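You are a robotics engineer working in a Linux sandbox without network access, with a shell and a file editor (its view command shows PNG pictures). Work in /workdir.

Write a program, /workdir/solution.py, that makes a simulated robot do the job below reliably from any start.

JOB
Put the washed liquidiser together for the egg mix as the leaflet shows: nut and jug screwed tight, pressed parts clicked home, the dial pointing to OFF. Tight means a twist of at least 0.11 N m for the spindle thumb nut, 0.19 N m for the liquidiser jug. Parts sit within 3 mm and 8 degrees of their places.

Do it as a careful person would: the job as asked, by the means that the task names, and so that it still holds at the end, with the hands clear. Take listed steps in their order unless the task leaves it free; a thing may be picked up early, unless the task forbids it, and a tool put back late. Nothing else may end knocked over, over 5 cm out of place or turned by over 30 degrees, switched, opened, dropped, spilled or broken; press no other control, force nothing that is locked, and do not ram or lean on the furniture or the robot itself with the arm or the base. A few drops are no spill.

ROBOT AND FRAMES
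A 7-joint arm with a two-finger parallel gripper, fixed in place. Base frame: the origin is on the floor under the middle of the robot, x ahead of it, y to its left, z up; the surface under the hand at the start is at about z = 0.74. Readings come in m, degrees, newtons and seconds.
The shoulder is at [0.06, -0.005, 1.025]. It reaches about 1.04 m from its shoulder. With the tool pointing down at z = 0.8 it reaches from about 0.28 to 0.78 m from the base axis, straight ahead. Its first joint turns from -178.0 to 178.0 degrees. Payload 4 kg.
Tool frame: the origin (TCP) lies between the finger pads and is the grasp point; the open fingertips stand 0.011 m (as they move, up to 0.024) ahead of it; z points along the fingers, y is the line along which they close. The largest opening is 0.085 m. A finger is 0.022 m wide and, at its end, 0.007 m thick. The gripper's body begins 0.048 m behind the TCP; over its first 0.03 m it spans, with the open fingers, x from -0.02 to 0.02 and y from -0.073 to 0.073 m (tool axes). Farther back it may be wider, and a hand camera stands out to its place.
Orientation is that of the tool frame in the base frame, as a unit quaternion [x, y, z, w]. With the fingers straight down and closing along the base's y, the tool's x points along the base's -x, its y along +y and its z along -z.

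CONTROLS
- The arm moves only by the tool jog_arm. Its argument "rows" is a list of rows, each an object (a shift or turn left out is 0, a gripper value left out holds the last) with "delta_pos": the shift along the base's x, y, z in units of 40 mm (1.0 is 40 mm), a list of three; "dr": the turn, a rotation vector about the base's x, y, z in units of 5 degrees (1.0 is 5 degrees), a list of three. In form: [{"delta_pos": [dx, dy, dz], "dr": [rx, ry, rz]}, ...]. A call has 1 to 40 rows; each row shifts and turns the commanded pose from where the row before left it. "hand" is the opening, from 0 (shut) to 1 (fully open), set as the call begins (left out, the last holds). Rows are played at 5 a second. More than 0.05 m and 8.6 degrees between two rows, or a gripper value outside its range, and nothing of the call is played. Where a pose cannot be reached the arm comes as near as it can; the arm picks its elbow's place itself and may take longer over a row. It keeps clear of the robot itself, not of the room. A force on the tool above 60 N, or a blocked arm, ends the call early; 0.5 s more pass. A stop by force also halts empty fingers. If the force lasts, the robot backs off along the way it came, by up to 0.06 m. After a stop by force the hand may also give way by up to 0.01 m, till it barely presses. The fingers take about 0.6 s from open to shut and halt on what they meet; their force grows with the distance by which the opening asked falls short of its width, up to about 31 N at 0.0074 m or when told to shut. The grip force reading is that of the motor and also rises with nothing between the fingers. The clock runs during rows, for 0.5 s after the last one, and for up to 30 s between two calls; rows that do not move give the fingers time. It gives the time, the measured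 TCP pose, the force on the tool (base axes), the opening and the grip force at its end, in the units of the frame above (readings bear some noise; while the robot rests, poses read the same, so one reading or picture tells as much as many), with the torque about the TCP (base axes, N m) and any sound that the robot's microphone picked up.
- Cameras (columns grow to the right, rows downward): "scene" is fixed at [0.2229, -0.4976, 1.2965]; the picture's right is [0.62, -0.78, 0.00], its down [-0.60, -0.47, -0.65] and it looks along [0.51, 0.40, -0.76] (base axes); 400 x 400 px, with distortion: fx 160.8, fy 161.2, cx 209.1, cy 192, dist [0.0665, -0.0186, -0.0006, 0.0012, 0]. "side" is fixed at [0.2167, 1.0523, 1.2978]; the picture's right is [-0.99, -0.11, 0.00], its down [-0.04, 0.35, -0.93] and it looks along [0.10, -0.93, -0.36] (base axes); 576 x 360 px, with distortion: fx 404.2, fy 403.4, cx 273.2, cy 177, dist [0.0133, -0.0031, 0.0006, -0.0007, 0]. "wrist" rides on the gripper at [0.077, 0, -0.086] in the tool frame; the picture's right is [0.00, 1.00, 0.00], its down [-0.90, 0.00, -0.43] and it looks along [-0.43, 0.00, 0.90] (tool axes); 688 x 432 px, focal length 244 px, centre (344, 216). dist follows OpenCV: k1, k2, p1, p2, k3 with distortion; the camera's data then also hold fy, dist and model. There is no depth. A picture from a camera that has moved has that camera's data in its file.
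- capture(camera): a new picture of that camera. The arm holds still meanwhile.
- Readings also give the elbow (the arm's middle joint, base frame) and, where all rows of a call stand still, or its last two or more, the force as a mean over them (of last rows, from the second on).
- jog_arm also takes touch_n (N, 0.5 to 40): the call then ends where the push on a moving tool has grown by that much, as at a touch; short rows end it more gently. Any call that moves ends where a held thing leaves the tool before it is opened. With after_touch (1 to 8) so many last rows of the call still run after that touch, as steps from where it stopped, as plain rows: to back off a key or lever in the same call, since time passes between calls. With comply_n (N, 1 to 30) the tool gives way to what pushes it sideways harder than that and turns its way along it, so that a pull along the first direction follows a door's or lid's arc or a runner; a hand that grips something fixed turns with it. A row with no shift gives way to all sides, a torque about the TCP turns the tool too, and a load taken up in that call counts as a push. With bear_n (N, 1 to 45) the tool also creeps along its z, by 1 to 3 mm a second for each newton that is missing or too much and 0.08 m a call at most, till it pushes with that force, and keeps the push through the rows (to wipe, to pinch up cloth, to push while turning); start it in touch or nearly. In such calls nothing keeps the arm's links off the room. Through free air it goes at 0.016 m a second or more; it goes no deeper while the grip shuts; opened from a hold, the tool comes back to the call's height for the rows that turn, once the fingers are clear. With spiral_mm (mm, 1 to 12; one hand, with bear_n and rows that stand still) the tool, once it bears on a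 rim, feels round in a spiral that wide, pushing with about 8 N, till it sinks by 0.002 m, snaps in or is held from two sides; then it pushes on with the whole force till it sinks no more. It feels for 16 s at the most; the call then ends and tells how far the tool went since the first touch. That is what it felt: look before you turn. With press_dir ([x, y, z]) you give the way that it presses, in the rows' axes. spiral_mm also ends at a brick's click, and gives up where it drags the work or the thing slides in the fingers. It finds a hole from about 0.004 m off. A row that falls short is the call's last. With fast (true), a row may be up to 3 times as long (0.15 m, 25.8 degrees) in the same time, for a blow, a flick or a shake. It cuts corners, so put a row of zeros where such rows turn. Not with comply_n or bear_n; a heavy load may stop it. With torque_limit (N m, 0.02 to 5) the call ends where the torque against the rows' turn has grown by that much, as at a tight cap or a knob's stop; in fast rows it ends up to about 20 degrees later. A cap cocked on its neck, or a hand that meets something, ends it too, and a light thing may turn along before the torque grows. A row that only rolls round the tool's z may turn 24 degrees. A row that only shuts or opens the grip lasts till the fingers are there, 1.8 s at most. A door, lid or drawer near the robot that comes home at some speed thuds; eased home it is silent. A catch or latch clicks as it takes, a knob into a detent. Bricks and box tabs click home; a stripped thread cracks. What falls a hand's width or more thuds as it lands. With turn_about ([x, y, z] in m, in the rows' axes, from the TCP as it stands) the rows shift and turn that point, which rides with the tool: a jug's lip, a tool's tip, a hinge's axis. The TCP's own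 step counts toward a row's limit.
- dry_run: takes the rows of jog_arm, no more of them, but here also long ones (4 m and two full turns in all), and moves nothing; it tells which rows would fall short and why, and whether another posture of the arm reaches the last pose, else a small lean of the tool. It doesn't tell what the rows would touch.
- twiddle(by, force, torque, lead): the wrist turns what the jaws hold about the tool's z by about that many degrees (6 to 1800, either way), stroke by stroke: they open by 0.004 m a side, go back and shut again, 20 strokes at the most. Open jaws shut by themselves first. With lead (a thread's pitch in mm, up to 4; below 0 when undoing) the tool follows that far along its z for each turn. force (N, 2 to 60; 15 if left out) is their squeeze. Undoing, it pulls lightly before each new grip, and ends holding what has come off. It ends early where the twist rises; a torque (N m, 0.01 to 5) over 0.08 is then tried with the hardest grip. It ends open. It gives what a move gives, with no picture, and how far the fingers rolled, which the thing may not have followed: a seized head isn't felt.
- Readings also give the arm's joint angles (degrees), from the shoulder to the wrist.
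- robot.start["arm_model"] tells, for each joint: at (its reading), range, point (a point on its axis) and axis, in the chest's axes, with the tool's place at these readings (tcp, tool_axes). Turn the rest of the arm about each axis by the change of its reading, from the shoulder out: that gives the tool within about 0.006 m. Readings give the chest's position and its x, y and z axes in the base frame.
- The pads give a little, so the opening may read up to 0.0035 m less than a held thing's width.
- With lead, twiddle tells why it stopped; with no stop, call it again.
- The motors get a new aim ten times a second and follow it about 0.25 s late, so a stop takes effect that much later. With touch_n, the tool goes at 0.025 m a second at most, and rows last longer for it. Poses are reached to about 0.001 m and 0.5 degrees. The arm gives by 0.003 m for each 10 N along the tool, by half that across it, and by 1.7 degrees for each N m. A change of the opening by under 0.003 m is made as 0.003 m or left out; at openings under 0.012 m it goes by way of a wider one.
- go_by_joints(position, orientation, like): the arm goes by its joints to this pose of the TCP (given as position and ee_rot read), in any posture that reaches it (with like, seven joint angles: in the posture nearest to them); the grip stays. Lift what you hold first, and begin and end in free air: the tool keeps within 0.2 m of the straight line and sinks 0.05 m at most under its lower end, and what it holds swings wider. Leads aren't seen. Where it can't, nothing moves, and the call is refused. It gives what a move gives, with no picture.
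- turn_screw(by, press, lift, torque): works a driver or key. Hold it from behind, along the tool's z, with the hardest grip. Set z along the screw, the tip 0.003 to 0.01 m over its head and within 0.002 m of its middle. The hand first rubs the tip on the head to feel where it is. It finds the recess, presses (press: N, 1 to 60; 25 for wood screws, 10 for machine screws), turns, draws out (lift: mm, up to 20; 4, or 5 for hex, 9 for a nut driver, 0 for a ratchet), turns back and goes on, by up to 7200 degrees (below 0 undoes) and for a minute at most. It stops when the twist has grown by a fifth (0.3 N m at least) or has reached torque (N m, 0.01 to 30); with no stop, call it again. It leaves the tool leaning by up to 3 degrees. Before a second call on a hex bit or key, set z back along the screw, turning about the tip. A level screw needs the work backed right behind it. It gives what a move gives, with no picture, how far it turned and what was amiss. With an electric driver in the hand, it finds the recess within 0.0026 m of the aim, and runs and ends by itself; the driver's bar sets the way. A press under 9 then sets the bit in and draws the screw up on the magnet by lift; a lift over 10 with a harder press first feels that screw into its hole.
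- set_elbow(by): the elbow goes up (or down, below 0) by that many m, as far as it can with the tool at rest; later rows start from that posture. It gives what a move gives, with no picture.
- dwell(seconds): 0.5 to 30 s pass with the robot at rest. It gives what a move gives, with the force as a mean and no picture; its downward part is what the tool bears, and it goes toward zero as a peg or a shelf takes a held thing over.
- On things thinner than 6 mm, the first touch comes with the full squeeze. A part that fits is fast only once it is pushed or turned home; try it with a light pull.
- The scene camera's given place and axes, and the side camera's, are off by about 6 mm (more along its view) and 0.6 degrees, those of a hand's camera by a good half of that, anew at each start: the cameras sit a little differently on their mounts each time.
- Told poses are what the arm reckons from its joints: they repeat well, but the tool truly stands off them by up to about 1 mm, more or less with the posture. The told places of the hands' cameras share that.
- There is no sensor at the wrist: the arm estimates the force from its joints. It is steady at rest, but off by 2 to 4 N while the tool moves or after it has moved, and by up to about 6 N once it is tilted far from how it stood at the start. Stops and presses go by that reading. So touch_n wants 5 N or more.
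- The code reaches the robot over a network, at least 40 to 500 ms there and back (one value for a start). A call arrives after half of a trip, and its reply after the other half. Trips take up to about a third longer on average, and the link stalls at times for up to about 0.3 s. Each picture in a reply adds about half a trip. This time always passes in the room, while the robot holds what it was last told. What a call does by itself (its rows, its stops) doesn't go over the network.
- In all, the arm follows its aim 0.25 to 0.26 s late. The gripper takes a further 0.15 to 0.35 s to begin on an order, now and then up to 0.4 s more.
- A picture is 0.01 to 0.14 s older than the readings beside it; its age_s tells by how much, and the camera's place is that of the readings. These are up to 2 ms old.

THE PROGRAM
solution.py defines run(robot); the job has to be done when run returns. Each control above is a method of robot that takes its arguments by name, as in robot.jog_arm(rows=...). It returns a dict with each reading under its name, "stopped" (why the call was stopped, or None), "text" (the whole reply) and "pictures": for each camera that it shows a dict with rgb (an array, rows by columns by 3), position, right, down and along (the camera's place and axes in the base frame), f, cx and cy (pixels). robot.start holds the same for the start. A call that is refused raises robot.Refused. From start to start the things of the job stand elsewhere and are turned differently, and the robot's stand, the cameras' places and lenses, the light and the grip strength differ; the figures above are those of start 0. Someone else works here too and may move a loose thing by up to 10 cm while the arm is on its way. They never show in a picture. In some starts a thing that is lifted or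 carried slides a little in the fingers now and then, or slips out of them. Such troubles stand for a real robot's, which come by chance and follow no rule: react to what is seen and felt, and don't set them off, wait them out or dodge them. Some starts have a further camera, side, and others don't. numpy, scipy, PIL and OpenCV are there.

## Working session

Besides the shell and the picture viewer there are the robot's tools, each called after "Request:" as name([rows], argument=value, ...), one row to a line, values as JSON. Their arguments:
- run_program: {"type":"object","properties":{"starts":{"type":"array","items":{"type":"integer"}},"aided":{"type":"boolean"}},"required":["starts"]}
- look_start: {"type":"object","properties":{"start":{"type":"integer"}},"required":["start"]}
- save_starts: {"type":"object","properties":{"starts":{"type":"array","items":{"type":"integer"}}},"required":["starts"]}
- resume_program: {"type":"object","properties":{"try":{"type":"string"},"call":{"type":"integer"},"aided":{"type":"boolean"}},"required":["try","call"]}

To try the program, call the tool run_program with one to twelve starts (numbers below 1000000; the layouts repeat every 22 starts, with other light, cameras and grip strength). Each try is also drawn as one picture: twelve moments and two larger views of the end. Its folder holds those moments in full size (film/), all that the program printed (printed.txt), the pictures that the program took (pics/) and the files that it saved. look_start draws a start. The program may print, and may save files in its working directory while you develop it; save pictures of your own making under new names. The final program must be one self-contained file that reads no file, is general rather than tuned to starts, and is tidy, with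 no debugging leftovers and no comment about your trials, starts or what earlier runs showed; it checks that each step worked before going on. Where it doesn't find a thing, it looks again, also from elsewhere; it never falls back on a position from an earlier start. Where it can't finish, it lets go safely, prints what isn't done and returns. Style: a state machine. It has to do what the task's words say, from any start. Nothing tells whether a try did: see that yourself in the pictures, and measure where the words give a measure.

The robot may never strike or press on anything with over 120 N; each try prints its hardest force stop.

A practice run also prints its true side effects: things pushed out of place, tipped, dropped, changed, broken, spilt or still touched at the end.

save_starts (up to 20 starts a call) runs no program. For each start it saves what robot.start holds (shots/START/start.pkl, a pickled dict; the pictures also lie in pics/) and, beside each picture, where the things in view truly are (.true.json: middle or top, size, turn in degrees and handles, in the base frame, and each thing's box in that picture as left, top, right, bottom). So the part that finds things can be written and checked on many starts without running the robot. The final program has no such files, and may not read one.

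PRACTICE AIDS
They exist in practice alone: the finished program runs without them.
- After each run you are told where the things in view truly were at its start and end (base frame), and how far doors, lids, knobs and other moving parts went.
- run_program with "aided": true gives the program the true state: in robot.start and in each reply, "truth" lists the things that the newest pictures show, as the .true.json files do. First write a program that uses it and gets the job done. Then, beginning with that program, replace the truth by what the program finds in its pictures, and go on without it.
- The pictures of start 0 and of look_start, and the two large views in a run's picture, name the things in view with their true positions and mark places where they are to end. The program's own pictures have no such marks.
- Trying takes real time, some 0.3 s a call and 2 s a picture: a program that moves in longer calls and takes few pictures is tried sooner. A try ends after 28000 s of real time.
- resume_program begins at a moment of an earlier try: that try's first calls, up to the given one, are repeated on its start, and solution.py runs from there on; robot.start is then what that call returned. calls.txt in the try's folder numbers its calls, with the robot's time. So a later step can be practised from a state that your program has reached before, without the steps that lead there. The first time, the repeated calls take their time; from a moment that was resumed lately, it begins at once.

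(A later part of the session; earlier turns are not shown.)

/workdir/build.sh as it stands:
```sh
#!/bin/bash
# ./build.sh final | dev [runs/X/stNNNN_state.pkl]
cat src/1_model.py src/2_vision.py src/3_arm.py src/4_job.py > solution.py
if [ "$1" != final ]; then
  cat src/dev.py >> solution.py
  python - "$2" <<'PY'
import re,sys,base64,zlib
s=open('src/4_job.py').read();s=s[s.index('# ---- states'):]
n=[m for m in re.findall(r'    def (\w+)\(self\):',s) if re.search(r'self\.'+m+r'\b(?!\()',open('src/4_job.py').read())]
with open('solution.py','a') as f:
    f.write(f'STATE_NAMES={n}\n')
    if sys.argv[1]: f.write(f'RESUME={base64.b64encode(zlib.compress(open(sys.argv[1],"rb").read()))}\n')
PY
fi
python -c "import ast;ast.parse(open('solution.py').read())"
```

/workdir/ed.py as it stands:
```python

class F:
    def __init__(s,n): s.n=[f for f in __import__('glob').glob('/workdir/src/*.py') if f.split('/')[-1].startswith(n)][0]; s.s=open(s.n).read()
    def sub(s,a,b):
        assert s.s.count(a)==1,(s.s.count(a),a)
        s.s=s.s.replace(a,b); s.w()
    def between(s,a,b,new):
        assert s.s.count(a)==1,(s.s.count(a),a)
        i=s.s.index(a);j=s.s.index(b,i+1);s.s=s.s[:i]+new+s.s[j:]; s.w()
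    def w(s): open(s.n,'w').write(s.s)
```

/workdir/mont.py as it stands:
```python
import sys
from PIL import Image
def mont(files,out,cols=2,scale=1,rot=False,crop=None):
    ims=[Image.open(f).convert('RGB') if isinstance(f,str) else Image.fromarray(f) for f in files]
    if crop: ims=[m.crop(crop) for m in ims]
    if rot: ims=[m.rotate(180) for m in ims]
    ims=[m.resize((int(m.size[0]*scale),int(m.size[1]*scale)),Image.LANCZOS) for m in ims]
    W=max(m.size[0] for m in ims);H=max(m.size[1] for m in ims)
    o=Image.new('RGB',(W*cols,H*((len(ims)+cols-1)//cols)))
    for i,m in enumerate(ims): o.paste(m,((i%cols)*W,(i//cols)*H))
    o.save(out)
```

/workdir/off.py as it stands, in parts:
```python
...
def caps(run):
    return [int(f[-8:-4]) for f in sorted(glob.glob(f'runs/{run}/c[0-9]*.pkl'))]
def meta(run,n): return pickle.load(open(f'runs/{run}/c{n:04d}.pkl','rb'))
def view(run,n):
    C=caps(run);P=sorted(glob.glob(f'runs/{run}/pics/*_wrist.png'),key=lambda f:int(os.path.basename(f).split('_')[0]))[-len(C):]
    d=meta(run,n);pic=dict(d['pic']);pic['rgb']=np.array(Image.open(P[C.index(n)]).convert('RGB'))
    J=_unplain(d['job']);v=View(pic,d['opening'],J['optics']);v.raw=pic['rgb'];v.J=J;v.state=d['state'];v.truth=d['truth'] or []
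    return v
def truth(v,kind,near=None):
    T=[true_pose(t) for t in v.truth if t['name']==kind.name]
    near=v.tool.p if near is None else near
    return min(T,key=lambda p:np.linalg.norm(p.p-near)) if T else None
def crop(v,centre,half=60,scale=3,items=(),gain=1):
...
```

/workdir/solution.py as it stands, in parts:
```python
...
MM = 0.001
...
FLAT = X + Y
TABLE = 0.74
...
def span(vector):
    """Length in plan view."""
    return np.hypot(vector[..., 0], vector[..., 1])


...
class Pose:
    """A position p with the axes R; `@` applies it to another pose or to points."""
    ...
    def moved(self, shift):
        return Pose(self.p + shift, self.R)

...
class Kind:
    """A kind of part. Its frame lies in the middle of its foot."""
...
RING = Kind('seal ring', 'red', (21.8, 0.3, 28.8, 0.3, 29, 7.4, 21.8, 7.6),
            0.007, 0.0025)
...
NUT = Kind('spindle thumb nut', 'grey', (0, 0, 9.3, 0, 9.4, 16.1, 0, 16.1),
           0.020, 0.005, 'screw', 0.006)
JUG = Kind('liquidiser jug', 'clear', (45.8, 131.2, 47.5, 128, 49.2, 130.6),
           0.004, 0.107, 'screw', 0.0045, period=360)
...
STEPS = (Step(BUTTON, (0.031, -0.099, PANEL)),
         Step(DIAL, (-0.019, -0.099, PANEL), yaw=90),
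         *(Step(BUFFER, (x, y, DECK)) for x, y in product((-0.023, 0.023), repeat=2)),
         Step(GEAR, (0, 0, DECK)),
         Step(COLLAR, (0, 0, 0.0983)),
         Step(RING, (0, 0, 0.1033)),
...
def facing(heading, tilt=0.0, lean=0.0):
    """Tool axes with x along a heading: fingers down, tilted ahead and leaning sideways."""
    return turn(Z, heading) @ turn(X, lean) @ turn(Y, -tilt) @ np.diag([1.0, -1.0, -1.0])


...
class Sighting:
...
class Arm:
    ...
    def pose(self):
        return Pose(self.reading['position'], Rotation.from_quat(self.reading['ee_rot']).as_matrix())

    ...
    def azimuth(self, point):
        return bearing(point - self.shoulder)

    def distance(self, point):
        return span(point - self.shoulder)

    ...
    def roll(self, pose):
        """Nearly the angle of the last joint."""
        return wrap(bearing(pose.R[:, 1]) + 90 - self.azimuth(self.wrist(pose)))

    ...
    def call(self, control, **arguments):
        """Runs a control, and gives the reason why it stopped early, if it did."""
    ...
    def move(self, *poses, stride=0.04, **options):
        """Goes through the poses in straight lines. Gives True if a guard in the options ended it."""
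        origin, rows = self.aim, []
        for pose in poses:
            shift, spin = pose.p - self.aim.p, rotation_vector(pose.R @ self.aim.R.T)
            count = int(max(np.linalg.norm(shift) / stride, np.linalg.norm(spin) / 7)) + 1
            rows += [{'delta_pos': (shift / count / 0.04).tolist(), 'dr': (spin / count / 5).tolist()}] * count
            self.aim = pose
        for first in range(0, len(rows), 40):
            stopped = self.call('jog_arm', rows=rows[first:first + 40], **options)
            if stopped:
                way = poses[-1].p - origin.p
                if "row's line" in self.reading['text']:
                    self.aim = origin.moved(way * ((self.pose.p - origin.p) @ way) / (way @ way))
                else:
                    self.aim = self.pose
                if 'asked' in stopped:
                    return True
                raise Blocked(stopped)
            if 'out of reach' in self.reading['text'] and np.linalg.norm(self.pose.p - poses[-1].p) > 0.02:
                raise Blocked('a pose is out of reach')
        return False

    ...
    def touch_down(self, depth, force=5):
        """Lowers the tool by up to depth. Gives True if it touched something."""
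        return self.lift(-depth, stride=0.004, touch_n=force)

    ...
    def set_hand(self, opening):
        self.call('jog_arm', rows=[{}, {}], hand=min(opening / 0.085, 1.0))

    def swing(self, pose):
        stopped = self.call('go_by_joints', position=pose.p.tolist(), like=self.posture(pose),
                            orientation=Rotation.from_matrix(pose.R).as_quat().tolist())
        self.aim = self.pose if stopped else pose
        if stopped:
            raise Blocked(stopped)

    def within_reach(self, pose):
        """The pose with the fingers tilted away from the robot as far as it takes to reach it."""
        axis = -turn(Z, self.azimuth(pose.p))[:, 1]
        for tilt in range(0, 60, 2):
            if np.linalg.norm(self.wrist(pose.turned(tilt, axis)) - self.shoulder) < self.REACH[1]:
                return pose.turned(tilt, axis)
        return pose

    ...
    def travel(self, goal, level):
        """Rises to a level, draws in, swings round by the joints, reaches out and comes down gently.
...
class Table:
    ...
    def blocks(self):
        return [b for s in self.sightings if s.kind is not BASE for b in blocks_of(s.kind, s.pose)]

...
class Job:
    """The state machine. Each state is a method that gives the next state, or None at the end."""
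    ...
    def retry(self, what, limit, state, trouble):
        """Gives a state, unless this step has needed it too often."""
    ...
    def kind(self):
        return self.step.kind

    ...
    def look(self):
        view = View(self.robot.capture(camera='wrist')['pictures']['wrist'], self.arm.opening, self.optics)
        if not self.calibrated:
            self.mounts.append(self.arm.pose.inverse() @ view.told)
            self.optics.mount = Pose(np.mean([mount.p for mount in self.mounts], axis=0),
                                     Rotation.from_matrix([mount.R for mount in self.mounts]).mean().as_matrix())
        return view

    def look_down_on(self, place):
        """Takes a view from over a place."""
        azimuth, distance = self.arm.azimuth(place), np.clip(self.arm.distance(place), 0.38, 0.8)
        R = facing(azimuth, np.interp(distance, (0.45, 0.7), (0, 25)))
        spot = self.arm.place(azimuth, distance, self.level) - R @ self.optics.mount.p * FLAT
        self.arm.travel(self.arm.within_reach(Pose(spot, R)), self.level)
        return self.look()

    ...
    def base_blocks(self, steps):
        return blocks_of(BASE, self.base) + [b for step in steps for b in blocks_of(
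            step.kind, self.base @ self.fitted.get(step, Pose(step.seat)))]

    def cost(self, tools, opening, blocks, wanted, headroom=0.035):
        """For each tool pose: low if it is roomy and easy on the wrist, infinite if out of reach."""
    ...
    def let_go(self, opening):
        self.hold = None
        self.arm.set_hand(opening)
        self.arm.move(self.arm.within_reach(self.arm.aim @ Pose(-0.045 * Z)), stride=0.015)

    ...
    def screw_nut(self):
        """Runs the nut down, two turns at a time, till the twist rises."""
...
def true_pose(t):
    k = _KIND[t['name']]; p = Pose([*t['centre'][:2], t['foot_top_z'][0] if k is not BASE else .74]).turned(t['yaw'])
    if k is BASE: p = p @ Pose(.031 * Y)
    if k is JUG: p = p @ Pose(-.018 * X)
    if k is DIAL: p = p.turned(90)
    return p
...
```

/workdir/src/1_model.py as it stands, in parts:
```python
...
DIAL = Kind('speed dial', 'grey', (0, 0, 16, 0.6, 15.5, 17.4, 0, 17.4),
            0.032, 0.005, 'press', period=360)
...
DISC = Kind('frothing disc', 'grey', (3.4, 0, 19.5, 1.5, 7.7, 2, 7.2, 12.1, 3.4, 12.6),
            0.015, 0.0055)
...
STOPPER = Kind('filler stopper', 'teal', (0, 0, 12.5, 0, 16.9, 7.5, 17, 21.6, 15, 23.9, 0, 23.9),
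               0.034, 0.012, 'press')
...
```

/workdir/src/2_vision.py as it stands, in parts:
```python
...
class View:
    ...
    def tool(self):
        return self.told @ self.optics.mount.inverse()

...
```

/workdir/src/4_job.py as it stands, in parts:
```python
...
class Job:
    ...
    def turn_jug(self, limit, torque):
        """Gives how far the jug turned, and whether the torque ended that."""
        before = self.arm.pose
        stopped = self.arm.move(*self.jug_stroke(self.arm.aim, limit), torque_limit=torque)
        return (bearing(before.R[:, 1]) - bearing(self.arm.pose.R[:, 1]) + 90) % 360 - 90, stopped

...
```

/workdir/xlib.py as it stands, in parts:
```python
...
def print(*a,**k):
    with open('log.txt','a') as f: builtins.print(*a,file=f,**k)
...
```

```bash
cd /workdir; python sm.py 022; python ev.py 022_start15 022_start20 | awk '$2!="locate"' | cut -c1-100
```

```text
022_start11  @0:SB button@36:latu<PUT55>latu<PUT83>latu<PUT111>latllatu<PUT158>latu<PUT186>latu<PUT214>latu<PUT242>latu<PUT270>latu<PUT298>la<BACK318>
     END 0 the pulse button could not be fitted real 675
022_start15  @0:SB button@36:latuip(2.1)r dial@64:latuip(1.3)r buffer@93:latuip(0.7)r buffer@122:latuip(4.0)r buffer@152:latuip(0.2)r buffer@181:lat<PUT195>latuip(1.0)r gear@233:latuip(1.0)r collar@262:lat<PUT276>latuir(0.3) ring@315:lat<PUT329>latuir(-0.1) disc@364:latuir(-0.3) star@390:latuir(-0.1) nut@416:latuin(6.6)r stopper@449:la lid@454:la jug@459:lat<PUT473>latuijgjgjgjgjr[403] lid@550:latuip(1.2)r stopper@579:latuip(1.7)r stopper@609:<BACK609>
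     . 440 jog {} t 999.0 [0.4558, -0.5306, 0.9108] out of reach, approached as far as the arm can: row 14 (row 14: joint 7 at its end (1 is at the shoulder); short by 0.0 m and 5.0 degrees)
     . 444 jog {} t 1124.0 [0.4555, -0.5296, 0.9073] out of reach, approached as far as the arm can: row 14 (row 14: joint 7 at its end (1 is at the shoulder); short by 0.0 m and 5.0 degrees)
     END 15 None real 1592
022_start20  @0:SB button@36:latuip(1.8)r dial@64:latuip(1.2)r buffer@92:latllatuip(4.0)r buffer@140:latuip(4.5)r buffer@169:latuip(0.6)r buffer@197:latuip(1.6)r gear@225:latuip(1.0)r collar@253:latuir(-0.2) ring@285:latuir(-0.3) disc@311:latuir(-0.4) star@337:latuir(-3.1) nut@363:latuin(5.7)r stopper@396:la lid@401:la jug@406:latuijgjgjr[373] lid@456:latuip(0.8)r stopper@484:latuip(1.6)r stopper@513:<BACK513>
     . 387 jog {} t 785.3 [0.48, -0.024, 0.9093] out of reach, approached as far as the arm can: row 20 (row 20: joint 6, 7 at its end (1 is at the shoulder); short by 0.001 m and 3.0 degrees)
     . 389 jog {} t 849.4 [0.4783, -0.0255, 0.9056] out of reach, approached as far as the arm can: row 4 (row 4: joint 6, 7 at its end (1 is at the shoulder); short by 0.002 m and 5.0 degrees)
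     . 391 jog {} t 912.9 [0.4783, -0.0257, 0.9023] out of reach, approached as far as the arm can: row 4 (row 4: joint 6, 7 at its end (1 is at the shoulder); short by 0.002 m and 6.0 degrees)
     END 15 None real 1305
022_start9  @0:SB button@36:latuip(1.3)r dial@64:latllatuip(1.1)r buffer@112:latuip(2.4)r buffer@140:latuip(4.0)r buffer@168:lat<LOST182><BACK182>latuip(3.4)r buffer@215:latu<PUT234>latlatlatlatlatlatlatlatlatla<BACK380>
     . 182 jog {} t 351.0 [0.2899, -0.3257, 0.7978] stopped in row 3: the held thing left the tool; the commanded pose is now the measured one
     END 5 the rubber buffer could not be fitted real 664
button  take      2 score 0.18..0.22 neg 0.02 x 0.3±0.2 y 0.2±0.1  
button  line_up   2 score 0.09..0.12 neg 0.10 x -0.1±0.1 y 0.3±0.5  base 0.23
button  release   2 score 0.19..0.20 neg 0.10 x -0.4±0.0 y -0.1±0.1  base 0.32
dial    take      2 score 0.19..0.27 neg 0.02 x -0.4±0.5 y 0.1±0.1 yaw -0.8..-0.2 
dial    line_up   2 score 0.13..0.17 neg 0.03 x 0.1±0.5 y -0.0±0.4 yaw -1.1..0.9 base 0.14
dial    release   2 score 0.27..0.32 neg 0.01 x 0.4±0.3 y 0.2±0.1 yaw -0.4..0.4 base 0.25
buffer  take      9 score 0.23..0.27 neg 0.05 x -0.2±0.3 y -0.0±0.3  
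buffer  line_up   8 score 0.10..0.17 neg 0.07 x -0.8±0.3 y 0.4±0.4  base 0.28
buffer  release   8 score 0.19..0.25 neg 0.08 x -0.3±0.4 y -0.0±0.7  base 0.34
gear    take      2 score 0.17..0.23 neg 0.03 x 0.6±0.2 y -0.0±0.2  
gear    line_up   2 score 0.13..0.15 neg 0.04 x -0.5±0.1 y -0.5±0.5  base 0.17
gear    release   2 score 0.27..0.28 neg 0.04 x -0.6±0.3 y -0.1±0.4  base 0.29
collar  take      3 score 0.19..0.21 neg 0.01 x -2.1±0.1 y 0.3±0.4 yaw -0.8..0.2 
collar  line_up   2 score 0.17..0.18 neg 0.01 x -1.8±0.3 y -0.4±0.3 yaw -0.6..0.6 base 0.14
collar  release   2 score 0.21..0.22 neg 0.02 x -1.3±0.6 y -0.2±0.1 yaw -0.8..1.1 base 0.27
ring    take      3 score 0.13..0.18 neg 0.01 x -0.0±0.2 y 0.2±0.3  
ring    line_up   2 score 0.15..0.16 neg 0.01 x -0.5±0.3 y -0.1±0.2  base 0.15
ring    release   2 score 0.24..0.25 neg 0.01 x -0.3±0.1 y -0.1±0.2  base 0.23
disc    take      2 score 0.21..0.25 neg 0.02 x -0.4±0.1 y 0.0±0.5  
disc    line_up   2 score 0.14..0.18 neg 0.04 x -0.4±0.5 y 0.0±0.2  base 0.18
disc    release   2 score 0.17..0.23 neg 0.04 x -0.5±0.3 y 0.1±0.2  base 0.24
star    take      2 score 0.22..0.23 neg 0.03 x -0.7±0.4 y 0.1±0.2 yaw -0.3..0.0 
star    line_up   2 score 0.15..0.16 neg 0.04 x -0.5±0.2 y -0.2±0.0 yaw -2.8..1.3 base 0.20
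star    release   2 score 0.15..0.15 neg 0.03 x -0.1±0.1 y -0.3±0.1 yaw 0.0..0.2 base 0.26
nut     take      2 score 0.17..0.19 neg 0.04 x 0.1±0.5 y -0.3±0.0  
nut     line_up   2 score 0.10..0.11 neg 0.12 x -0.2±0.4 y -0.0±0.3  base 0.31
nut     release   2 score 0.23..0.25 neg 0.14 x -0.5±0.2 y -0.3±0.5  base 0.33
jug     take      3 score 0.11..0.13 neg 0.02 x -0.2±0.2 y 0.5±0.2  
jug     line_up   2 score 0.09..0.10 neg 0.02 x -0.4±0.4 y -0.2±0.3  base 0.27
jug     release   2 score 0.15..0.19 neg 0.04 x -0.3±0.8 y -0.0±0.7  base 0.33
lid     take      2 score 0.15..0.19 neg 0.01 x 0.3±0.3 y 0.5±0.3  
lid     line_up   2 score 0.16..0.20 neg 0.01 x -0.3±0.5 y 0.4±0.3  base 0.11
lid     release   2 score 0.21..0.21 neg 0.01 x -0.5±0.4 y 0.9±0.1  base 0.13
stopper take      2 score 0.25..0.28 neg 0.03 x 0.3±0.1 y 0.8±0.2  
stopper line_up   2 score 0.14..0.22 neg 0.09 x -0.7±0.2 y 0.6±0.5  base 0.12
stopper release   2 score 0.24..0.25 neg 0.08 x -1.0±0.5 y 0.7±0.1  base 0.11
```

```bash
cd /workdir && grep -E "fit (55|83|111) " runs/022_start11/log.txt; awk '/STATE locate buffer call 215/,/STATE locate buffer call 26/' runs/022_start9/log.txt | grep -v '^     \.' | head -20;  grep -E "^     \. (228|229|230|233|240|241) " runs/022_start9/log.txt | cut -c1-150; grep -E "^     \. (38[3-9]|39[0-3]) " runs/022_start20/log.txt | cut -c1-250; python - <<'EOF'
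from off import *
ims=[]
for r,n in (('022_start11',55),('022_start11',83),('022_start9',234),('022_start9',caps('022_start9')[caps('022_start9').index(234)+2])):
    v=view(r,n);k=v.J['step'].kind;p=v.tool@v.J['hold'] if v.J['hold'] else v.J['part'];ims.append(crop(v,p.p,55,3,[(k,p,(255,0,0))],1.5))
mont(ims,'v/a.png',4)
EOF
```

```text
   fit 55 base 0.23 shift [-0.3  0.7] err [-0.3  0.9  0. ] yaw -0.1 tilt 0
   fit 55 button 0.05 shift [-0.2 -0. ] err [-1.5  0.2  0.1] yaw 0.0 tilt 0
   fit 83 base 0.22 shift [ 0.  -0.2] err [-0.2  0.6  0. ] yaw -0.3 tilt 0
   fit 83 button 0.05 shift [0. 0.] err [-0.6 -0.1  0.2] yaw 0.0 tilt 0
   fit 111 base 0.23 shift [ 0.2 -0. ] err [-0.   0.6  0. ] yaw -0.2 tilt 0
   fit 111 button 0.05 shift [0.1 0. ] err [-0.7  0.2  0.3] yaw 0.0 tilt 0
STATE locate buffer call 215 real 379 cpu 62
   fit 220 buffer 0.22 shift [0. 0.] err [-0.8 -2.7  1. ] yaw 0.0 tilt 90
STATE approach buffer call 220 real 385 cpu 64
STATE take buffer call 226 real 396 cpu 66
   fit 227 buffer 0.14 shift [-0.8  0.8] err [-1.6 -1.8  1. ] yaw 0.0 tilt 90
STATE line_up buffer call 229 real 399 cpu 66
   fit 234 base 0.25 shift [-0.7 -0.1] err [-1.1  0.1  0. ] yaw -1.0 tilt 0
   fit 234 buffer 0.07 shift [-2.9 -0. ] err [-2.6 -0.3  0.2] yaw 0.0 tilt 92
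STATE put_down buffer call 234 real 410 cpu 66
STATE locate buffer call 241 real 431 cpu 66
   fit 248 buffer 0.20 shift [ 0.1 -0. ] err [-1.5 -2.1  1. ] yaw 0.0 tilt 90
STATE approach buffer call 248 real 442 cpu 69
STATE take buffer call 254 real 455 cpu 70
   fit 255 buffer 0.15 shift [5.6 1.9] err [ 4.7 -0.5  1. ] yaw 0.0 tilt 90
STATE locate buffer call 255 real 456 cpu 70
   fit 262 buffer 0.20 shift [0. 0.] err [-2.3 -1.8  1. ] yaw 0.0 tilt 90
STATE approach buffer call 262 real 465 cpu 72
STATE take buffer call 268 real 479 cpu 74
   fit 269 buffer 0.14 shift [6.7 1.7] err [ 4.7 -0.5  1. ] yaw 0.0 tilt 90
STATE locate buffer call 269 real 480 cpu 74
     . 228 jog {'hand': 0.0} t 427.2 [0.3022, -0.333, 0.7675] F [-0.9, -1.0, 0.3] w 0.0125 36.0 j [-53, 38, 2, 113, -2, 28, 4]
     . 229 jog {} t 428.4 [0.302, -0.3328, 0.7978] F [0.6, 1.3, -0.4] w 0.0125 35.5 j [-53, 35, 2, 112, -2, 33, 3]
     . 230 jog {} t 430.2 [0.3022, -0.3325, 0.9434] F [-0.3, 0.1, -0.4] w 0.0125 35.8 j [-52, 20, 3, 102, -1, 58, 3]
     . 233 jog {'touch_n': 12} t 437.1 [0.4908, -0.5269, 0.8707] F [0.5, -0.4, 2.0] w 0.0125 35.5 j [-50, 61, 2, 37, -2, 82, 11]
     . 240 jog {'hand': 0.329} t 455.8 [0.4701, -0.39, 0.7669] F [-0.7, -0.9, -0.5] w 0.0284 0.1 j [-45, 52, -2, 80, 2, 48, 92]
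     . 241 jog {} t 457.1 [0.4696, -0.3898, 0.8117] F [-1.2, -0.8, -0.9] w 0.0284 0.1 j [-45, 48, -2, 79, 2, 53, 92]
     . 383 jog {} t 729.1 [0.4826, -0.0236, 0.9242] F [0.4, 0.1, 1.3] w 0.0195 27.6 j [-5, 23, -2, 102, 1, 55, 68]
     . 384 jog {} t 730.0 [0.4827, -0.0237, 0.9242] F [0.4, 0.0, 1.3] w 0.0195 27.2 j [-5, 23, -2, 102, 1, 55, 68]
     . 385 jog {'touch_n': 5} t 731.6 [0.483, -0.024, 0.9114] F [1.9, 0.8, 2.4] w 0.0195 28.2 j [-5, 24, -2, 103, 1, 53, 68] stopped in row 5: touch
     . 386 twi {'by': 720, 'lead': 1.0, 'torque': 0.2} t 780.2 [0.4813, -0.0255, 0.9091] F [1.1, 0.7, 1.4] w 0.0308 0.1 j [25, 28, 41, 104, -22, 56, -88] fingers rolled: 720.0 strokes: 5
     . 387 jog {} t 785.3 [0.48, -0.024, 0.9093] F [1.5, 0.6, 0.5] w 0.0308 0.0 j [38, 82, 122, 105, -72, 117, -175] out of reach, approached as far as the arm can: row 20 (row 20: joint 6, 7 at its end (1 is at the shoulder); short by 0.001 m and 3.
     . 388 twi {'by': 720, 'lead': 1.0, 'torque': 0.2} t 847.8 [0.4792, -0.0258, 0.9049] F [1.8, -0.7, -0.8] w 0.03 0.0 j [45, 48, 84, 106, -50, 74, -175] fingers rolled: 700.0 strokes: 5
     . 389 jog {} t 849.4 [0.4783, -0.0255, 0.9056] F [1.9, 1.0, 1.2] w 0.03 0.0 j [38, 83, 122, 106, -73, 118, -175] out of reach, approached as far as the arm can: row 4 (row 4: joint 6, 7 at its end (1 is at the shoulder); short by 0.002 m and 5.0
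     . 390 twi {'by': 720, 'lead': 1.0, 'torque': 0.2} t 911.3 [0.4791, -0.0258, 0.901] F [1.1, 0.9, 0.6] w 0.0296 0.1 j [45, 50, 85, 106, -51, 75, -176] fingers rolled: 700.0 strokes: 5
     . 391 jog {} t 912.9 [0.4783, -0.0257, 0.9023] F [0.7, 0.5, 1.5] w 0.0296 0.1 j [38, 83, 122, 106, -73, 117, -175] out of reach, approached as far as the arm can: row 4 (row 4: joint 6, 7 at its end (1 is at the shoulder); short by 0.002 m and 6
     . 392 twi {'by': 720, 'lead': 1.0, 'torque': 0.2} t 942.0 [0.4822, -0.0276, 0.9022] F [1.0, 1.4, 0.6] w 0.0304 0.0 j [45, 55, 91, 105, -56, 82, -39] fingers rolled: 70.0 strokes: 2 stopped: the twist at the wrist rose to the torque asked for
     . 393 jog {'hand': 0.318} t 943.1 [0.4822, -0.0276, 0.9022] F [1.0, 1.6, 0.5] w 0.0273 0.0 j [45, 55, 91, 105, -56, 82, -39]
```

View /workdir/v/a.png

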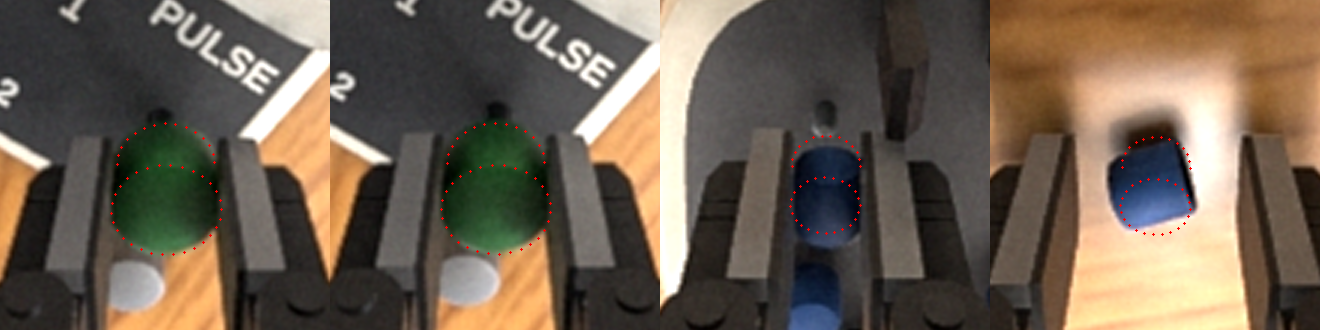

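```bash
cd /workdir && awk '/STATE insert jug/,/STATE locate lid call 550/' runs/022_start15/log.txt | grep -E "STATE|torque_limit|fit" | sed 's/stopped in row/row/; s/the torque grew.*/TQ/; s/ real.*cpu [0-9]*//; s/torque_limit//; s/ t [0-9.]* / /' | cut -c1-170; grep -E "^     \. (17[89]|18[0-3]) " runs/022_start9/log.txt | cut -c1-130
```

```text
STATE insert jug call 502 turned 0
STATE screw_jug jug call 504 turned 0
     . 505 jog {'': 0.45} [0.4933, -0.5024, 0.9882] F [0.0, -1.0, -0.7] w 0.0043 28.2 j [-46, 57, 6, 24, 0, 99, -4]
STATE regrip_jug jug call 505 turned 16
STATE screw_jug jug call 513 turned 16
     . 514 jog {'': 0.45} [0.4908, -0.5017, 0.9867] F [-1.4, 0.2, 0.2] w 0.0041 28.0 j [-42, 56, 24, 28, -15, 98, 3]
STATE regrip_jug jug call 514 turned 144
STATE screw_jug jug call 522 turned 144
     . 523 jog {'': 0.45} [0.4934, -0.5032, 0.9856] F [-0.9, -1.0, -2.2] w 0.0036 27.2 j [-42, 58, 25, 25, -16, 99, 0]
STATE regrip_jug jug call 523 turned 276
STATE screw_jug jug call 531 turned 276
     . 532 jog {'': 0.45} [0.4472, -0.4849, 0.9845] F [-3.2, -0.7, 1.6] w 0.0036 26.8 j [-44, 43, 15, 55, -8, 79, 65]
     . 533 jog {'': 0.3} [0.4587, -0.484, 0.9847] F [-1.0, 0.3, 0.4] w 0.0036 26.8 j [-42, 45, 18, 51, -9, 82, 52] row 5: TQ
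     . 534 jog {'': 0.3} [0.4636, -0.4846, 0.9861] F [-1.8, -1.8, -0.4] w 0.0065 30.3 j [-41, 48, 20, 46, -10, 86, 44] row 3: TQ
     . 535 jog {'': 0.3} [0.4795, -0.4904, 0.9891] F [-5.8, 2.2, 4.6] w 0.0137 30.4 j [-41, 54, 24, 32, -14, 96, 19]
     . 536 jog {'': 0.3} [0.4889, -0.4946, 0.99] F [-4.1, 3.7, 6.2] w 0.0168 31.2 j [-43, 58, 25, 23, -16, 102, 7]
STATE regrip_jug jug call 536 turned 400
STATE screw_jug jug call 544 turned 400
     . 545 jog {'': 0.3} [0.4145, -0.5089, 0.9848] F [0.0, -0.7, -0.5] w 0.0041 28.0 j [-56, 43, 0, 55, -2, 78, 117] row 3: TQ
     . 546 jog {'': 0.3} [0.4151, -0.508, 0.9849] F [0.2, -1.4, -0.2] w 0.0041 27.6 j [-56, 42, 0, 55, -2, 78, 116] row 2: TQ
STATE release jug call 546 touch 1.8 turned 403
   fit 550 base 0.32 shift [ 2.  -1.3] err [-0.3 -1.5  0. ] yaw 1.3 tilt 0
   fit 550 jug 0.14 shift [ 1.3 -1.2] err [-0.4 -2.3 -0.2] yaw -39.9 tilt 0
STATE choose jug call 550 turned 403
STATE locate lid call 550
     . 178 jog {'touch_n': 12} t 346.6 [0.2899, -0.3251, 0.7914] F [0.8, 0.5, 1.0] w 0.0284 0.1 j [-53, 34, 2, 115, -2, 31, 3]
     . 179 jog {'touch_n': 7} t 348.4 [0.2895, -0.3251, 0.7667] F [-0.9, -0.1, 0.6] w 0.0284 0.0 j [-54, 38, 2, 116, -2, 27, 3]
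     . 181 jog {'hand': 0.0} t 349.9 [0.2897, -0.3252, 0.767] F [0.3, -1.1, 1.8] w 0.0125 36.3 j [-54, 38, 2, 116, -2, 27, 3]
     . 182 jog {} t 351.0 [0.2899, -0.3257, 0.7978] F [-0.6, 1.0, 0.2] w 0.0 29.3 j [-53, 34, 2, 115, -2, 32, 3] stopped in row 3:
     . 183 jog {'hand': 0.235} t 352.3 [0.2899, -0.3257, 0.7978] F [-0.9, 0.7, 0.2] w 0.02 0.1 j [-53, 34, 2, 115, -2, 32, 3]
```

```bash
cd /workdir && python - <<'EOF'
from ed import F
f=F('1')
f.between("COLLAR = Kind(","              0.072, 0.006",'''COLLAR = Kind('jug collar', 'grey', (0, 0, 36, 1, 36.3, 23.6, 32.4, 24, 30, 18.2, 30, 4, 22, 5,
                                     7.6, 5, 7.6, 10.5, 2.8, 12, 2, 50, 0, 50),
''')
f.sub("(4, 21.5))","(4, 23.4))")
f=F('4')
f.between("    def screw_nut(self):","    def jug_stroke",'''    def screw_nut(self):
        """Runs the nut down by two turns, or till the twist rises."""
        start = self.arm.aim
        stopped = self.arm.call('twiddle', by=720, lead=self.NUT_PITCH / MM, torque=self.NUT_TORQUE)
        self.arm.aim = self.arm.pose
        self.turned += self.arm.reading['fingers rolled']
        if 'torque asked' in stopped and self.turned > 1800:
            return self.release
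        self.let_go(self.arm.opening)
        left = max(NUT.travel - self.turned / 360 * self.NUT_PITCH, 0)
        tool = Pose(start.p * FLAT + (self.seated + left) * Z, start.R)
        self.arm.swing(tool.moved(0.045 * Z))
        self.arm.touch_down(0.045, force=7)
        return self.retry('strokes', 8, self.screw_nut, 'the nut did not come tight')

''')
f.s=f.s.replace('self.jug_turned','self.turned');f.w()
f=F('dev');f.s=f.s.replace('job.jug_turned','job.turned').replace("job.kind is JUG else []","job.kind in (JUG, NUT) else []");f.w()
EOF
cat > exp1.py <<'EOF'

def _exp(self):
    s = self.begin
    while self.base is None: s = s()
    rng = np.random.default_rng(int(self.base.p[0] * 1e4))
    for step in [STEPS[i] for i in (2, 3, 4, 5, 0, 1, 6, 11, 14, 9, 10, 8, 13, 7, 12)]:
        self.step = step; s = self.locate
        while s and not self.hold: s = s()
        if not self.hold: self.trouble = None; continue
        places, room = self.table.room(self.table.blocks() + self.base_blocks([]))
        spot = places[(np.minimum(room, .12) - np.maximum(np.abs(self.arm.distance(places) - 0.5) - 0.08, 0)).argmax()]
        small = step.kind.radius < .018
        R = facing(self.arm.azimuth(spot), rng.uniform(30, 50) if small else 0)
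        self.arm.travel(Pose(spot + (self.level - TABLE if not small else .1) * Z, R), self.level)
        self.hold = None; self.arm.call('jog_arm', rows=[{'delta_pos': [0, 0, .1]}] * 8, hand=1.0 if step.kind is not RING else 0.1)
        self.arm.set_hand(.085)
        self.robot.state = 'fell'; self.look_down_on(spot)
        T = [t for t in self.robot.truth if t['name'] == step.kind.name and not any(span(np.array(t['centre']) - o.pose.p) < .012 for o in self.table.sightings)]
        if not T: print(step.kind.name, 'gone'); continue
        t = min(T, key=lambda t: span(np.array(t['centre']) - spot)); c = np.array(t['centre'])
        print(step.kind.name, 'tilt', t['tilt'], 'moved', round(span(c - spot), 3), c[2], 'call', self.robot.n)
        self.robot.state = 'over'; self.look_down_on(c)
        tools = [self.arm.within_reach(Pose(c * FLAT + (t['foot_top_z'][1] + .035 + h) * Z, facing(a)) @ Pose(0.025 * X)) for h in (0, .05, .1) for a in range(0, 360, 15)]
        costs = self.cost(tools, .085, self.table.blocks() + self.base_blocks([]), .02, 0).reshape(3, -1) + [[0], [2], [4]]
        i, j = np.unravel_index((costs + np.roll(costs, 6, 1)).argmin(), costs.shape)
        self.robot.state = 'inspect'
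        for k in (j, (j - 6) % 24): self.arm.travel(tools[24 * i + k], self.level); self.look()
        self.table.sightings.append(Sighting(step.kind, Pose(c * FLAT + TABLE * Z), -1))
Job.run = _exp
EOF
./build.sh dev; cat exp1.py >> solution.py
```

```text
(no output)
```

Request:
run_program(starts=[11,20,2], aided=true)

```text
start 11: the program ran to its end; ended at 953 s after 439 calls; force stops 0; side effects: jb beater is still touched; picture: runs/023_start11/film.png
truly, at the start (base frame, m): liquidiser base middle [0.386, -0.591, 0.798], turned 126.0 degrees; jug collar middle [0.638, -0.442, 0.765], turned -127.0 degrees; seal ring middle [0.294, -0.191, 0.744], turned -100.0 degrees; frothing disc middle [0.733, -0.267, 0.746], turned -172.0 degrees; egg beater star middle [0.635, -0.173, 0.746], turned 15.0 degrees; drive gear middle [0.499, -0.24, 0.746], turned 71.0 degrees; rubber buffer middle [0.662, -0.277, 0.746], turned -124.0 degrees; rubber buffer middle [0.509, -0.193, 0.746], turned -111.0 degrees; rubber buffer middle [0.272, -0.378, 0.746], turned -89.0 degrees; rubber buffer middle [0.552, -0.198, 0.746], turned 67.0 degrees; spindle thumb nut middle [0.454, -0.461, 0.748], turned -123.0 degrees; liquidiser jug middle [0.443, -0.848, 0.806], turned -32.0 degrees; jug lid middle [0.136, -0.686, 0.754], turned 139.0 degrees; filler stopper middle [0.161, -0.57, 0.752], turned 32.0 degrees; speed dial middle [0.257, -0.694, 0.749], turned -20.0 degrees
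truly, at the end (base frame, m): liquidiser base middle [0.386, -0.591, 0.798], turned 126.0 degrees; jug collar middle [0.638, -0.442, 0.765], turned -127.0 degrees; seal ring middle [0.294, -0.191, 0.744], turned -100.0 degrees; frothing disc middle [0.461, -0.219, 0.746], turned 160.0 degrees; egg beater star middle [0.32, -0.354, 0.914], turned -30.0 degrees; drive gear middle [0.25, -0.522, 0.746], turned -16.0 degrees; rubber buffer middle [0.356, -0.434, 0.746], turned -10.0 degrees; rubber buffer middle [0.489, -0.331, 0.746], turned -113.0 degrees; rubber buffer middle [0.286, -0.546, 0.746], turned -137.0 degrees; spindle thumb nut middle [0.242, -0.425, 0.748], turned -63.0 degrees; liquidiser jug middle [0.443, -0.848, 0.806], turned -32.0 degrees; jug lid middle [0.136, -0.686, 0.754], turned 139.0 degrees; filler stopper middle [0.569, -0.246, 0.752], turned 83.0 degrees; speed dial middle [0.275, -0.594, 0.756], turned -92.0 degrees; pulse button middle [0.27, -0.543, 0.75], turned -127.0 degrees
rubber buffer tilt 87 moved 0.093 0.746 call 61
rubber buffer tilt 87 moved 0.042 0.746 call 101
rubber buffer tilt 87 moved 0.025 0.746 call 141
rubber buffer tilt 87 moved 0.092 0.746 call 181
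pulse button gone
speed dial tilt 84 moved 0.17 0.756 call 246
drive gear tilt 180 moved 0.094 0.746 call 286
spindle thumb nut tilt 0 moved 0.025 0.748 call 326
filler stopper tilt 0 moved 0.033 0.752 call 366
frothing disc tilt 0 moved 0.001 0.746 call 406
CRASH

start 20: the program ran to its end; ended at 136 s after 54 calls; force stops 0; side effects: jb pad2 is still touched; picture: runs/023_start20/film.png
truly, at the start (base frame, m): liquidiser base middle [0.472, 0.004, 0.798], turned -164.0 degrees; jug collar middle [0.65, 0.105, 0.765], turned -86.0 degrees; seal ring middle [0.547, 0.333, 0.744], turned -90.0 degrees; frothing disc middle [0.628, 0.272, 0.746], turned 75.0 degrees; egg beater star middle [0.745, 0.052, 0.746], turned 47.0 degrees; drive gear middle [0.346, 0.255, 0.746], turned -100.0 degrees; rubber buffer middle [0.349, 0.061, 0.746], turned -176.0 degrees; spindle thumb nut middle [0.705, 0.273, 0.748], turned -61.0 degrees; liquidiser jug middle [0.743, -0.245, 0.806], turned -74.0 degrees; jug lid middle [0.472, -0.366, 0.754], turned 104.0 degrees; filler stopper middle [0.597, -0.22, 0.752], turned 83.0 degrees; speed dial middle [0.601, -0.025, 0.749], turned 33.0 degrees; pulse button middle [0.646, -0.089, 0.747], turned -60.0 degrees
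truly, at the end (base frame, m): liquidiser base middle [0.472, 0.004, 0.798], turned -164.0 degrees; jug collar middle [0.65, 0.105, 0.765], turned -86.0 degrees; seal ring middle [0.547, 0.333, 0.744], turned -90.0 degrees; frothing disc middle [0.628, 0.272, 0.746], turned 75.0 degrees; egg beater star middle [0.745, 0.052, 0.746], turned 47.0 degrees; drive gear middle [0.346, 0.255, 0.746], turned -100.0 degrees; rubber buffer middle [0.384, 0.376, 0.746], turned 120.0 degrees; rubber buffer middle [0.473, 0.228, 0.871], turned -179.0 degrees; spindle thumb nut middle [0.705, 0.273, 0.748], turned -61.0 degrees; liquidiser jug middle [0.743, -0.245, 0.806], turned -74.0 degrees; jug lid middle [0.472, -0.366, 0.754], turned 104.0 degrees; filler stopper middle [0.597, -0.22, 0.752], turned 83.0 degrees; speed dial middle [0.601, -0.025, 0.749], turned 33.0 degrees; pulse button middle [0.646, -0.089, 0.747], turned -60.0 degrees; leaflet middle [0.892, 0.21, 0.873], turned -90.0 degrees
CRASH

start 2: the program ran to its end; ended at 338 s after 134 calls; force stops 0; side effects: jb pad0 is still touched; picture: runs/023_start2/film.png
truly, at the start (base frame, m): liquidiser base middle [0.645, -0.177, 0.798], turned -98.0 degrees; jug collar middle [0.6, 0.165, 0.765], turned 44.0 degrees; seal ring middle [0.609, 0.322, 0.744], turned 107.0 degrees; frothing disc middle [0.594, 0.037, 0.746], turned 39.0 degrees; egg beater star middle [0.68, 0.417, 0.746], turned 62.0 degrees; drive gear middle [0.712, -0.045, 0.746], turned -129.0 degrees; rubber buffer middle [0.585, -0.042, 0.746], turned -148.0 degrees; rubber buffer middle [0.531, 0.305, 0.746], turned 178.0 degrees; rubber buffer middle [0.724, 0.141, 0.746], turned -177.0 degrees; spindle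 thumb nut middle [0.783, 0.325, 0.748], turned -159.0 degrees; liquidiser jug middle [0.704, -0.345, 0.806], turned -94.0 degrees; jug lid middle [0.435, -0.57, 0.754], turned 165.0 degrees; filler stopper middle [0.838, -0.183, 0.752], turned 32.0 degrees; speed dial middle [0.437, -0.272, 0.749], turned 73.0 degrees; pulse button middle [0.384, -0.321, 0.747], turned 104.0 degrees
truly, at the end (base frame, m): liquidiser base middle [0.645, -0.177, 0.798], turned -98.0 degrees; jug collar middle [0.6, 0.165, 0.765], turned 44.0 degrees; seal ring middle [0.609, 0.322, 0.744], turned 107.0 degrees; frothing disc middle [0.594, 0.037, 0.746], turned 39.0 degrees; egg beater star middle [0.68, 0.417, 0.746], turned 62.0 degrees; drive gear middle [0.712, -0.045, 0.746], turned -129.0 degrees; rubber buffer middle [0.473, -0.145, 0.927], turned -151.0 degrees; rubber buffer middle [0.506, 0.029, 0.746], turned 165.0 degrees; rubber buffer middle [0.531, 0.305, 0.746], turned 178.0 degrees; rubber buffer middle [0.469, -0.366, 0.746], turned 21.0 degrees; spindle thumb nut middle [0.783, 0.325, 0.748], turned -159.0 degrees; liquidiser jug middle [0.704, -0.345, 0.806], turned -94.0 degrees; jug lid middle [0.435, -0.57, 0.754], turned 165.0 degrees; filler stopper middle [0.838, -0.183, 0.752], turned 32.0 degrees; speed dial middle [0.437, -0.272, 0.749], turned 73.0 degrees; pulse button middle [0.384, -0.321, 0.747], turned 104.0 degrees
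rubber buffer tilt 90 moved 0.04 0.746 call 61
rubber buffer tilt 87 moved 0.093 0.746 call 101
CRASH
```

```bash
cd /workdir; for s in 11 20 2; do grep -B6 -A30 CRASH runs/023_start$s/log.txt | grep -vE '^  File|^    [a-z^~]|Traceback' | cut -c1-220; done; python - <<'EOF'
from off import *
ims=[]
for r in ('023_start11','023_start2'):
  for n in caps(r):
    if meta(r,n)['state']!='inspect': continue
    v=view(r,n);k=v.J['step'].kind
    if k in (NUT,STOPPER,DISC): continue
    p=truth(v,k);ims.append(crop(v,p.p+.007*Z,40 if k is DIAL else 27,2 if k is DIAL else 3,[],1.3))
mont(ims,'v/a.png',8)
EOF
```

```text
     . 434 jog {'hand': 0.0} t 942.5 [0.636, -0.1731, 0.7723] F [2.0, -2.0, 1.3] w 0.0152 36.6 j [-17, 55, 0, 70, 0, 54, 15]
     . 435 jog {} t 943.8 [0.635, -0.1729, 0.8021] F [-0.7, -3.1, 0.7] w 0.0152 37.1 j [-17, 53, 0, 70, 0, 58, 15]
     . 436 jog {} t 946.7 [0.4639, -0.1217, 0.9473] F [-0.3, -2.7, -0.7] w 0.0152 36.9 j [-18, 21, -1, 100, 0, 59, 15]
     . 437 go_ {} t 949.1 [0.3099, -0.3404, 0.9478] F [-0.2, -0.9, 0.3] w 0.0152 36.7 j [-53, 21, 2, 100, 0, 59, 1]
     . 438 jog {} t 951.4 [0.3099, -0.3398, 0.948] F [1.1, -1.2, -1.6] w 0.0152 36.5 j [-57, 7, -3, 144, -1, -17, 1]
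     . 439 jog {'touch_n': 12} t 952.8 [0.3096, -0.34, 0.9328] F [3.2, -0.9, 1.4] w 0.0152 36.8 j [-81, 13, -32, 145, -18, -23, 19] out of reach, approached as far as the arm can: row 1 (row 1: joint 4 at its end (1 is a
         ~~~~~~~^^
           ~~~~~~~~~^^^^^^^^^^^^^^^^^^
<run_path>.Blocked: a pose is out of reach

END 0 None real 846
     . 49 jog {'hand': 0.0} t 124.7 [0.6643, 0.4016, 0.768] F [-0.4, 0.7, 0.6] w 0.0125 28.0 j [33, 71, 0, 36, 0, 69, 2]
     . 50 jog {} t 125.9 [0.6644, 0.4014, 0.798] F [0.1, 1.9, -0.1] w 0.0125 28.5 j [33, 69, 0, 34, 0, 72, 2]
     . 51 jog {} t 129.1 [0.44, 0.2528, 0.9433] F [2.6, 1.8, 0.7] w 0.0125 28.1 j [32, 26, -2, 93, 1, 61, 1]
     . 52 go_ {} t 130.1 [0.4604, 0.2194, 0.9434] F [1.0, 0.7, 0.5] w 0.0125 28.2 j [28, 26, -1, 94, 0, 61, 0]
     . 53 jog {} t 132.3 [0.4602, 0.2197, 0.9437] F [2.0, -1.1, 2.5] w 0.0125 27.9 j [28, 13, 0, 143, 1, -25, 0]
     . 54 jog {'touch_n': 12} t 135.9 [0.461, 0.2208, 0.8863] F [1.9, 0.5, 2.9] w 0.0125 27.9 j [-20, 65, -85, 145, -51, -78, 71] out of reach, approached as far as the arm can: row 2 (row 2: joint 4 at its end (1 is at 
         ~~~~~~~^^
           ~~~~~~~~~^^^^^^^^^^^^^^^^^^
<run_path>.Blocked: a pose is out of reach

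END 0 None real 138
     . 129 jog {'hand': 0.0} t 327.8 [0.5854, -0.0422, 0.7675] F [0.3, -0.2, 0.2] w 0.0124 44.6 j [-4, 48, 1, 89, -1, 43, -2]
     . 130 jog {} t 329.3 [0.5856, -0.0417, 0.7976] F [0.4, -0.4, 1.1] w 0.0124 44.5 j [-4, 45, 1, 88, -1, 47, -2]
     . 131 jog {} t 332.0 [0.4826, -0.034, 0.9434] F [1.1, -0.2, 0.9] w 0.0124 44.3 j [-4, 22, 0, 100, 0, 59, -3]
     . 132 go_ {} t 333.9 [0.4609, -0.1407, 0.9429] F [-0.9, 0.7, 1.5] w 0.0124 44.6 j [-19, 22, 0, 99, 0, 59, 0]
     . 133 jog {} t 336.6 [0.4598, -0.1403, 0.943] F [0.4, -0.2, 1.2] w 0.0124 44.9 j [-33, 10, -15, 145, -7, -21, 8] out of reach, approached as far as the arm can: row 8 (row 8: joint 4 at its end (1 is at the shoulder
     . 134 jog {'touch_n': 12} t 338.1 [0.4601, -0.1402, 0.9406] F [-1.4, 0.1, 0.8] w 0.0124 44.4 j [-44, 11, -27, 145, -14, -22, 15] out of reach, approached as far as the arm can: row 1 (row 1: joint 4 at its end (1 is
         ~~~~~~~^^
           ~~~~~~~~~^^^^^^^^^^^^^^^^^^
<run_path>.Blocked: a pose is out of reach

END 0 None real 309
```

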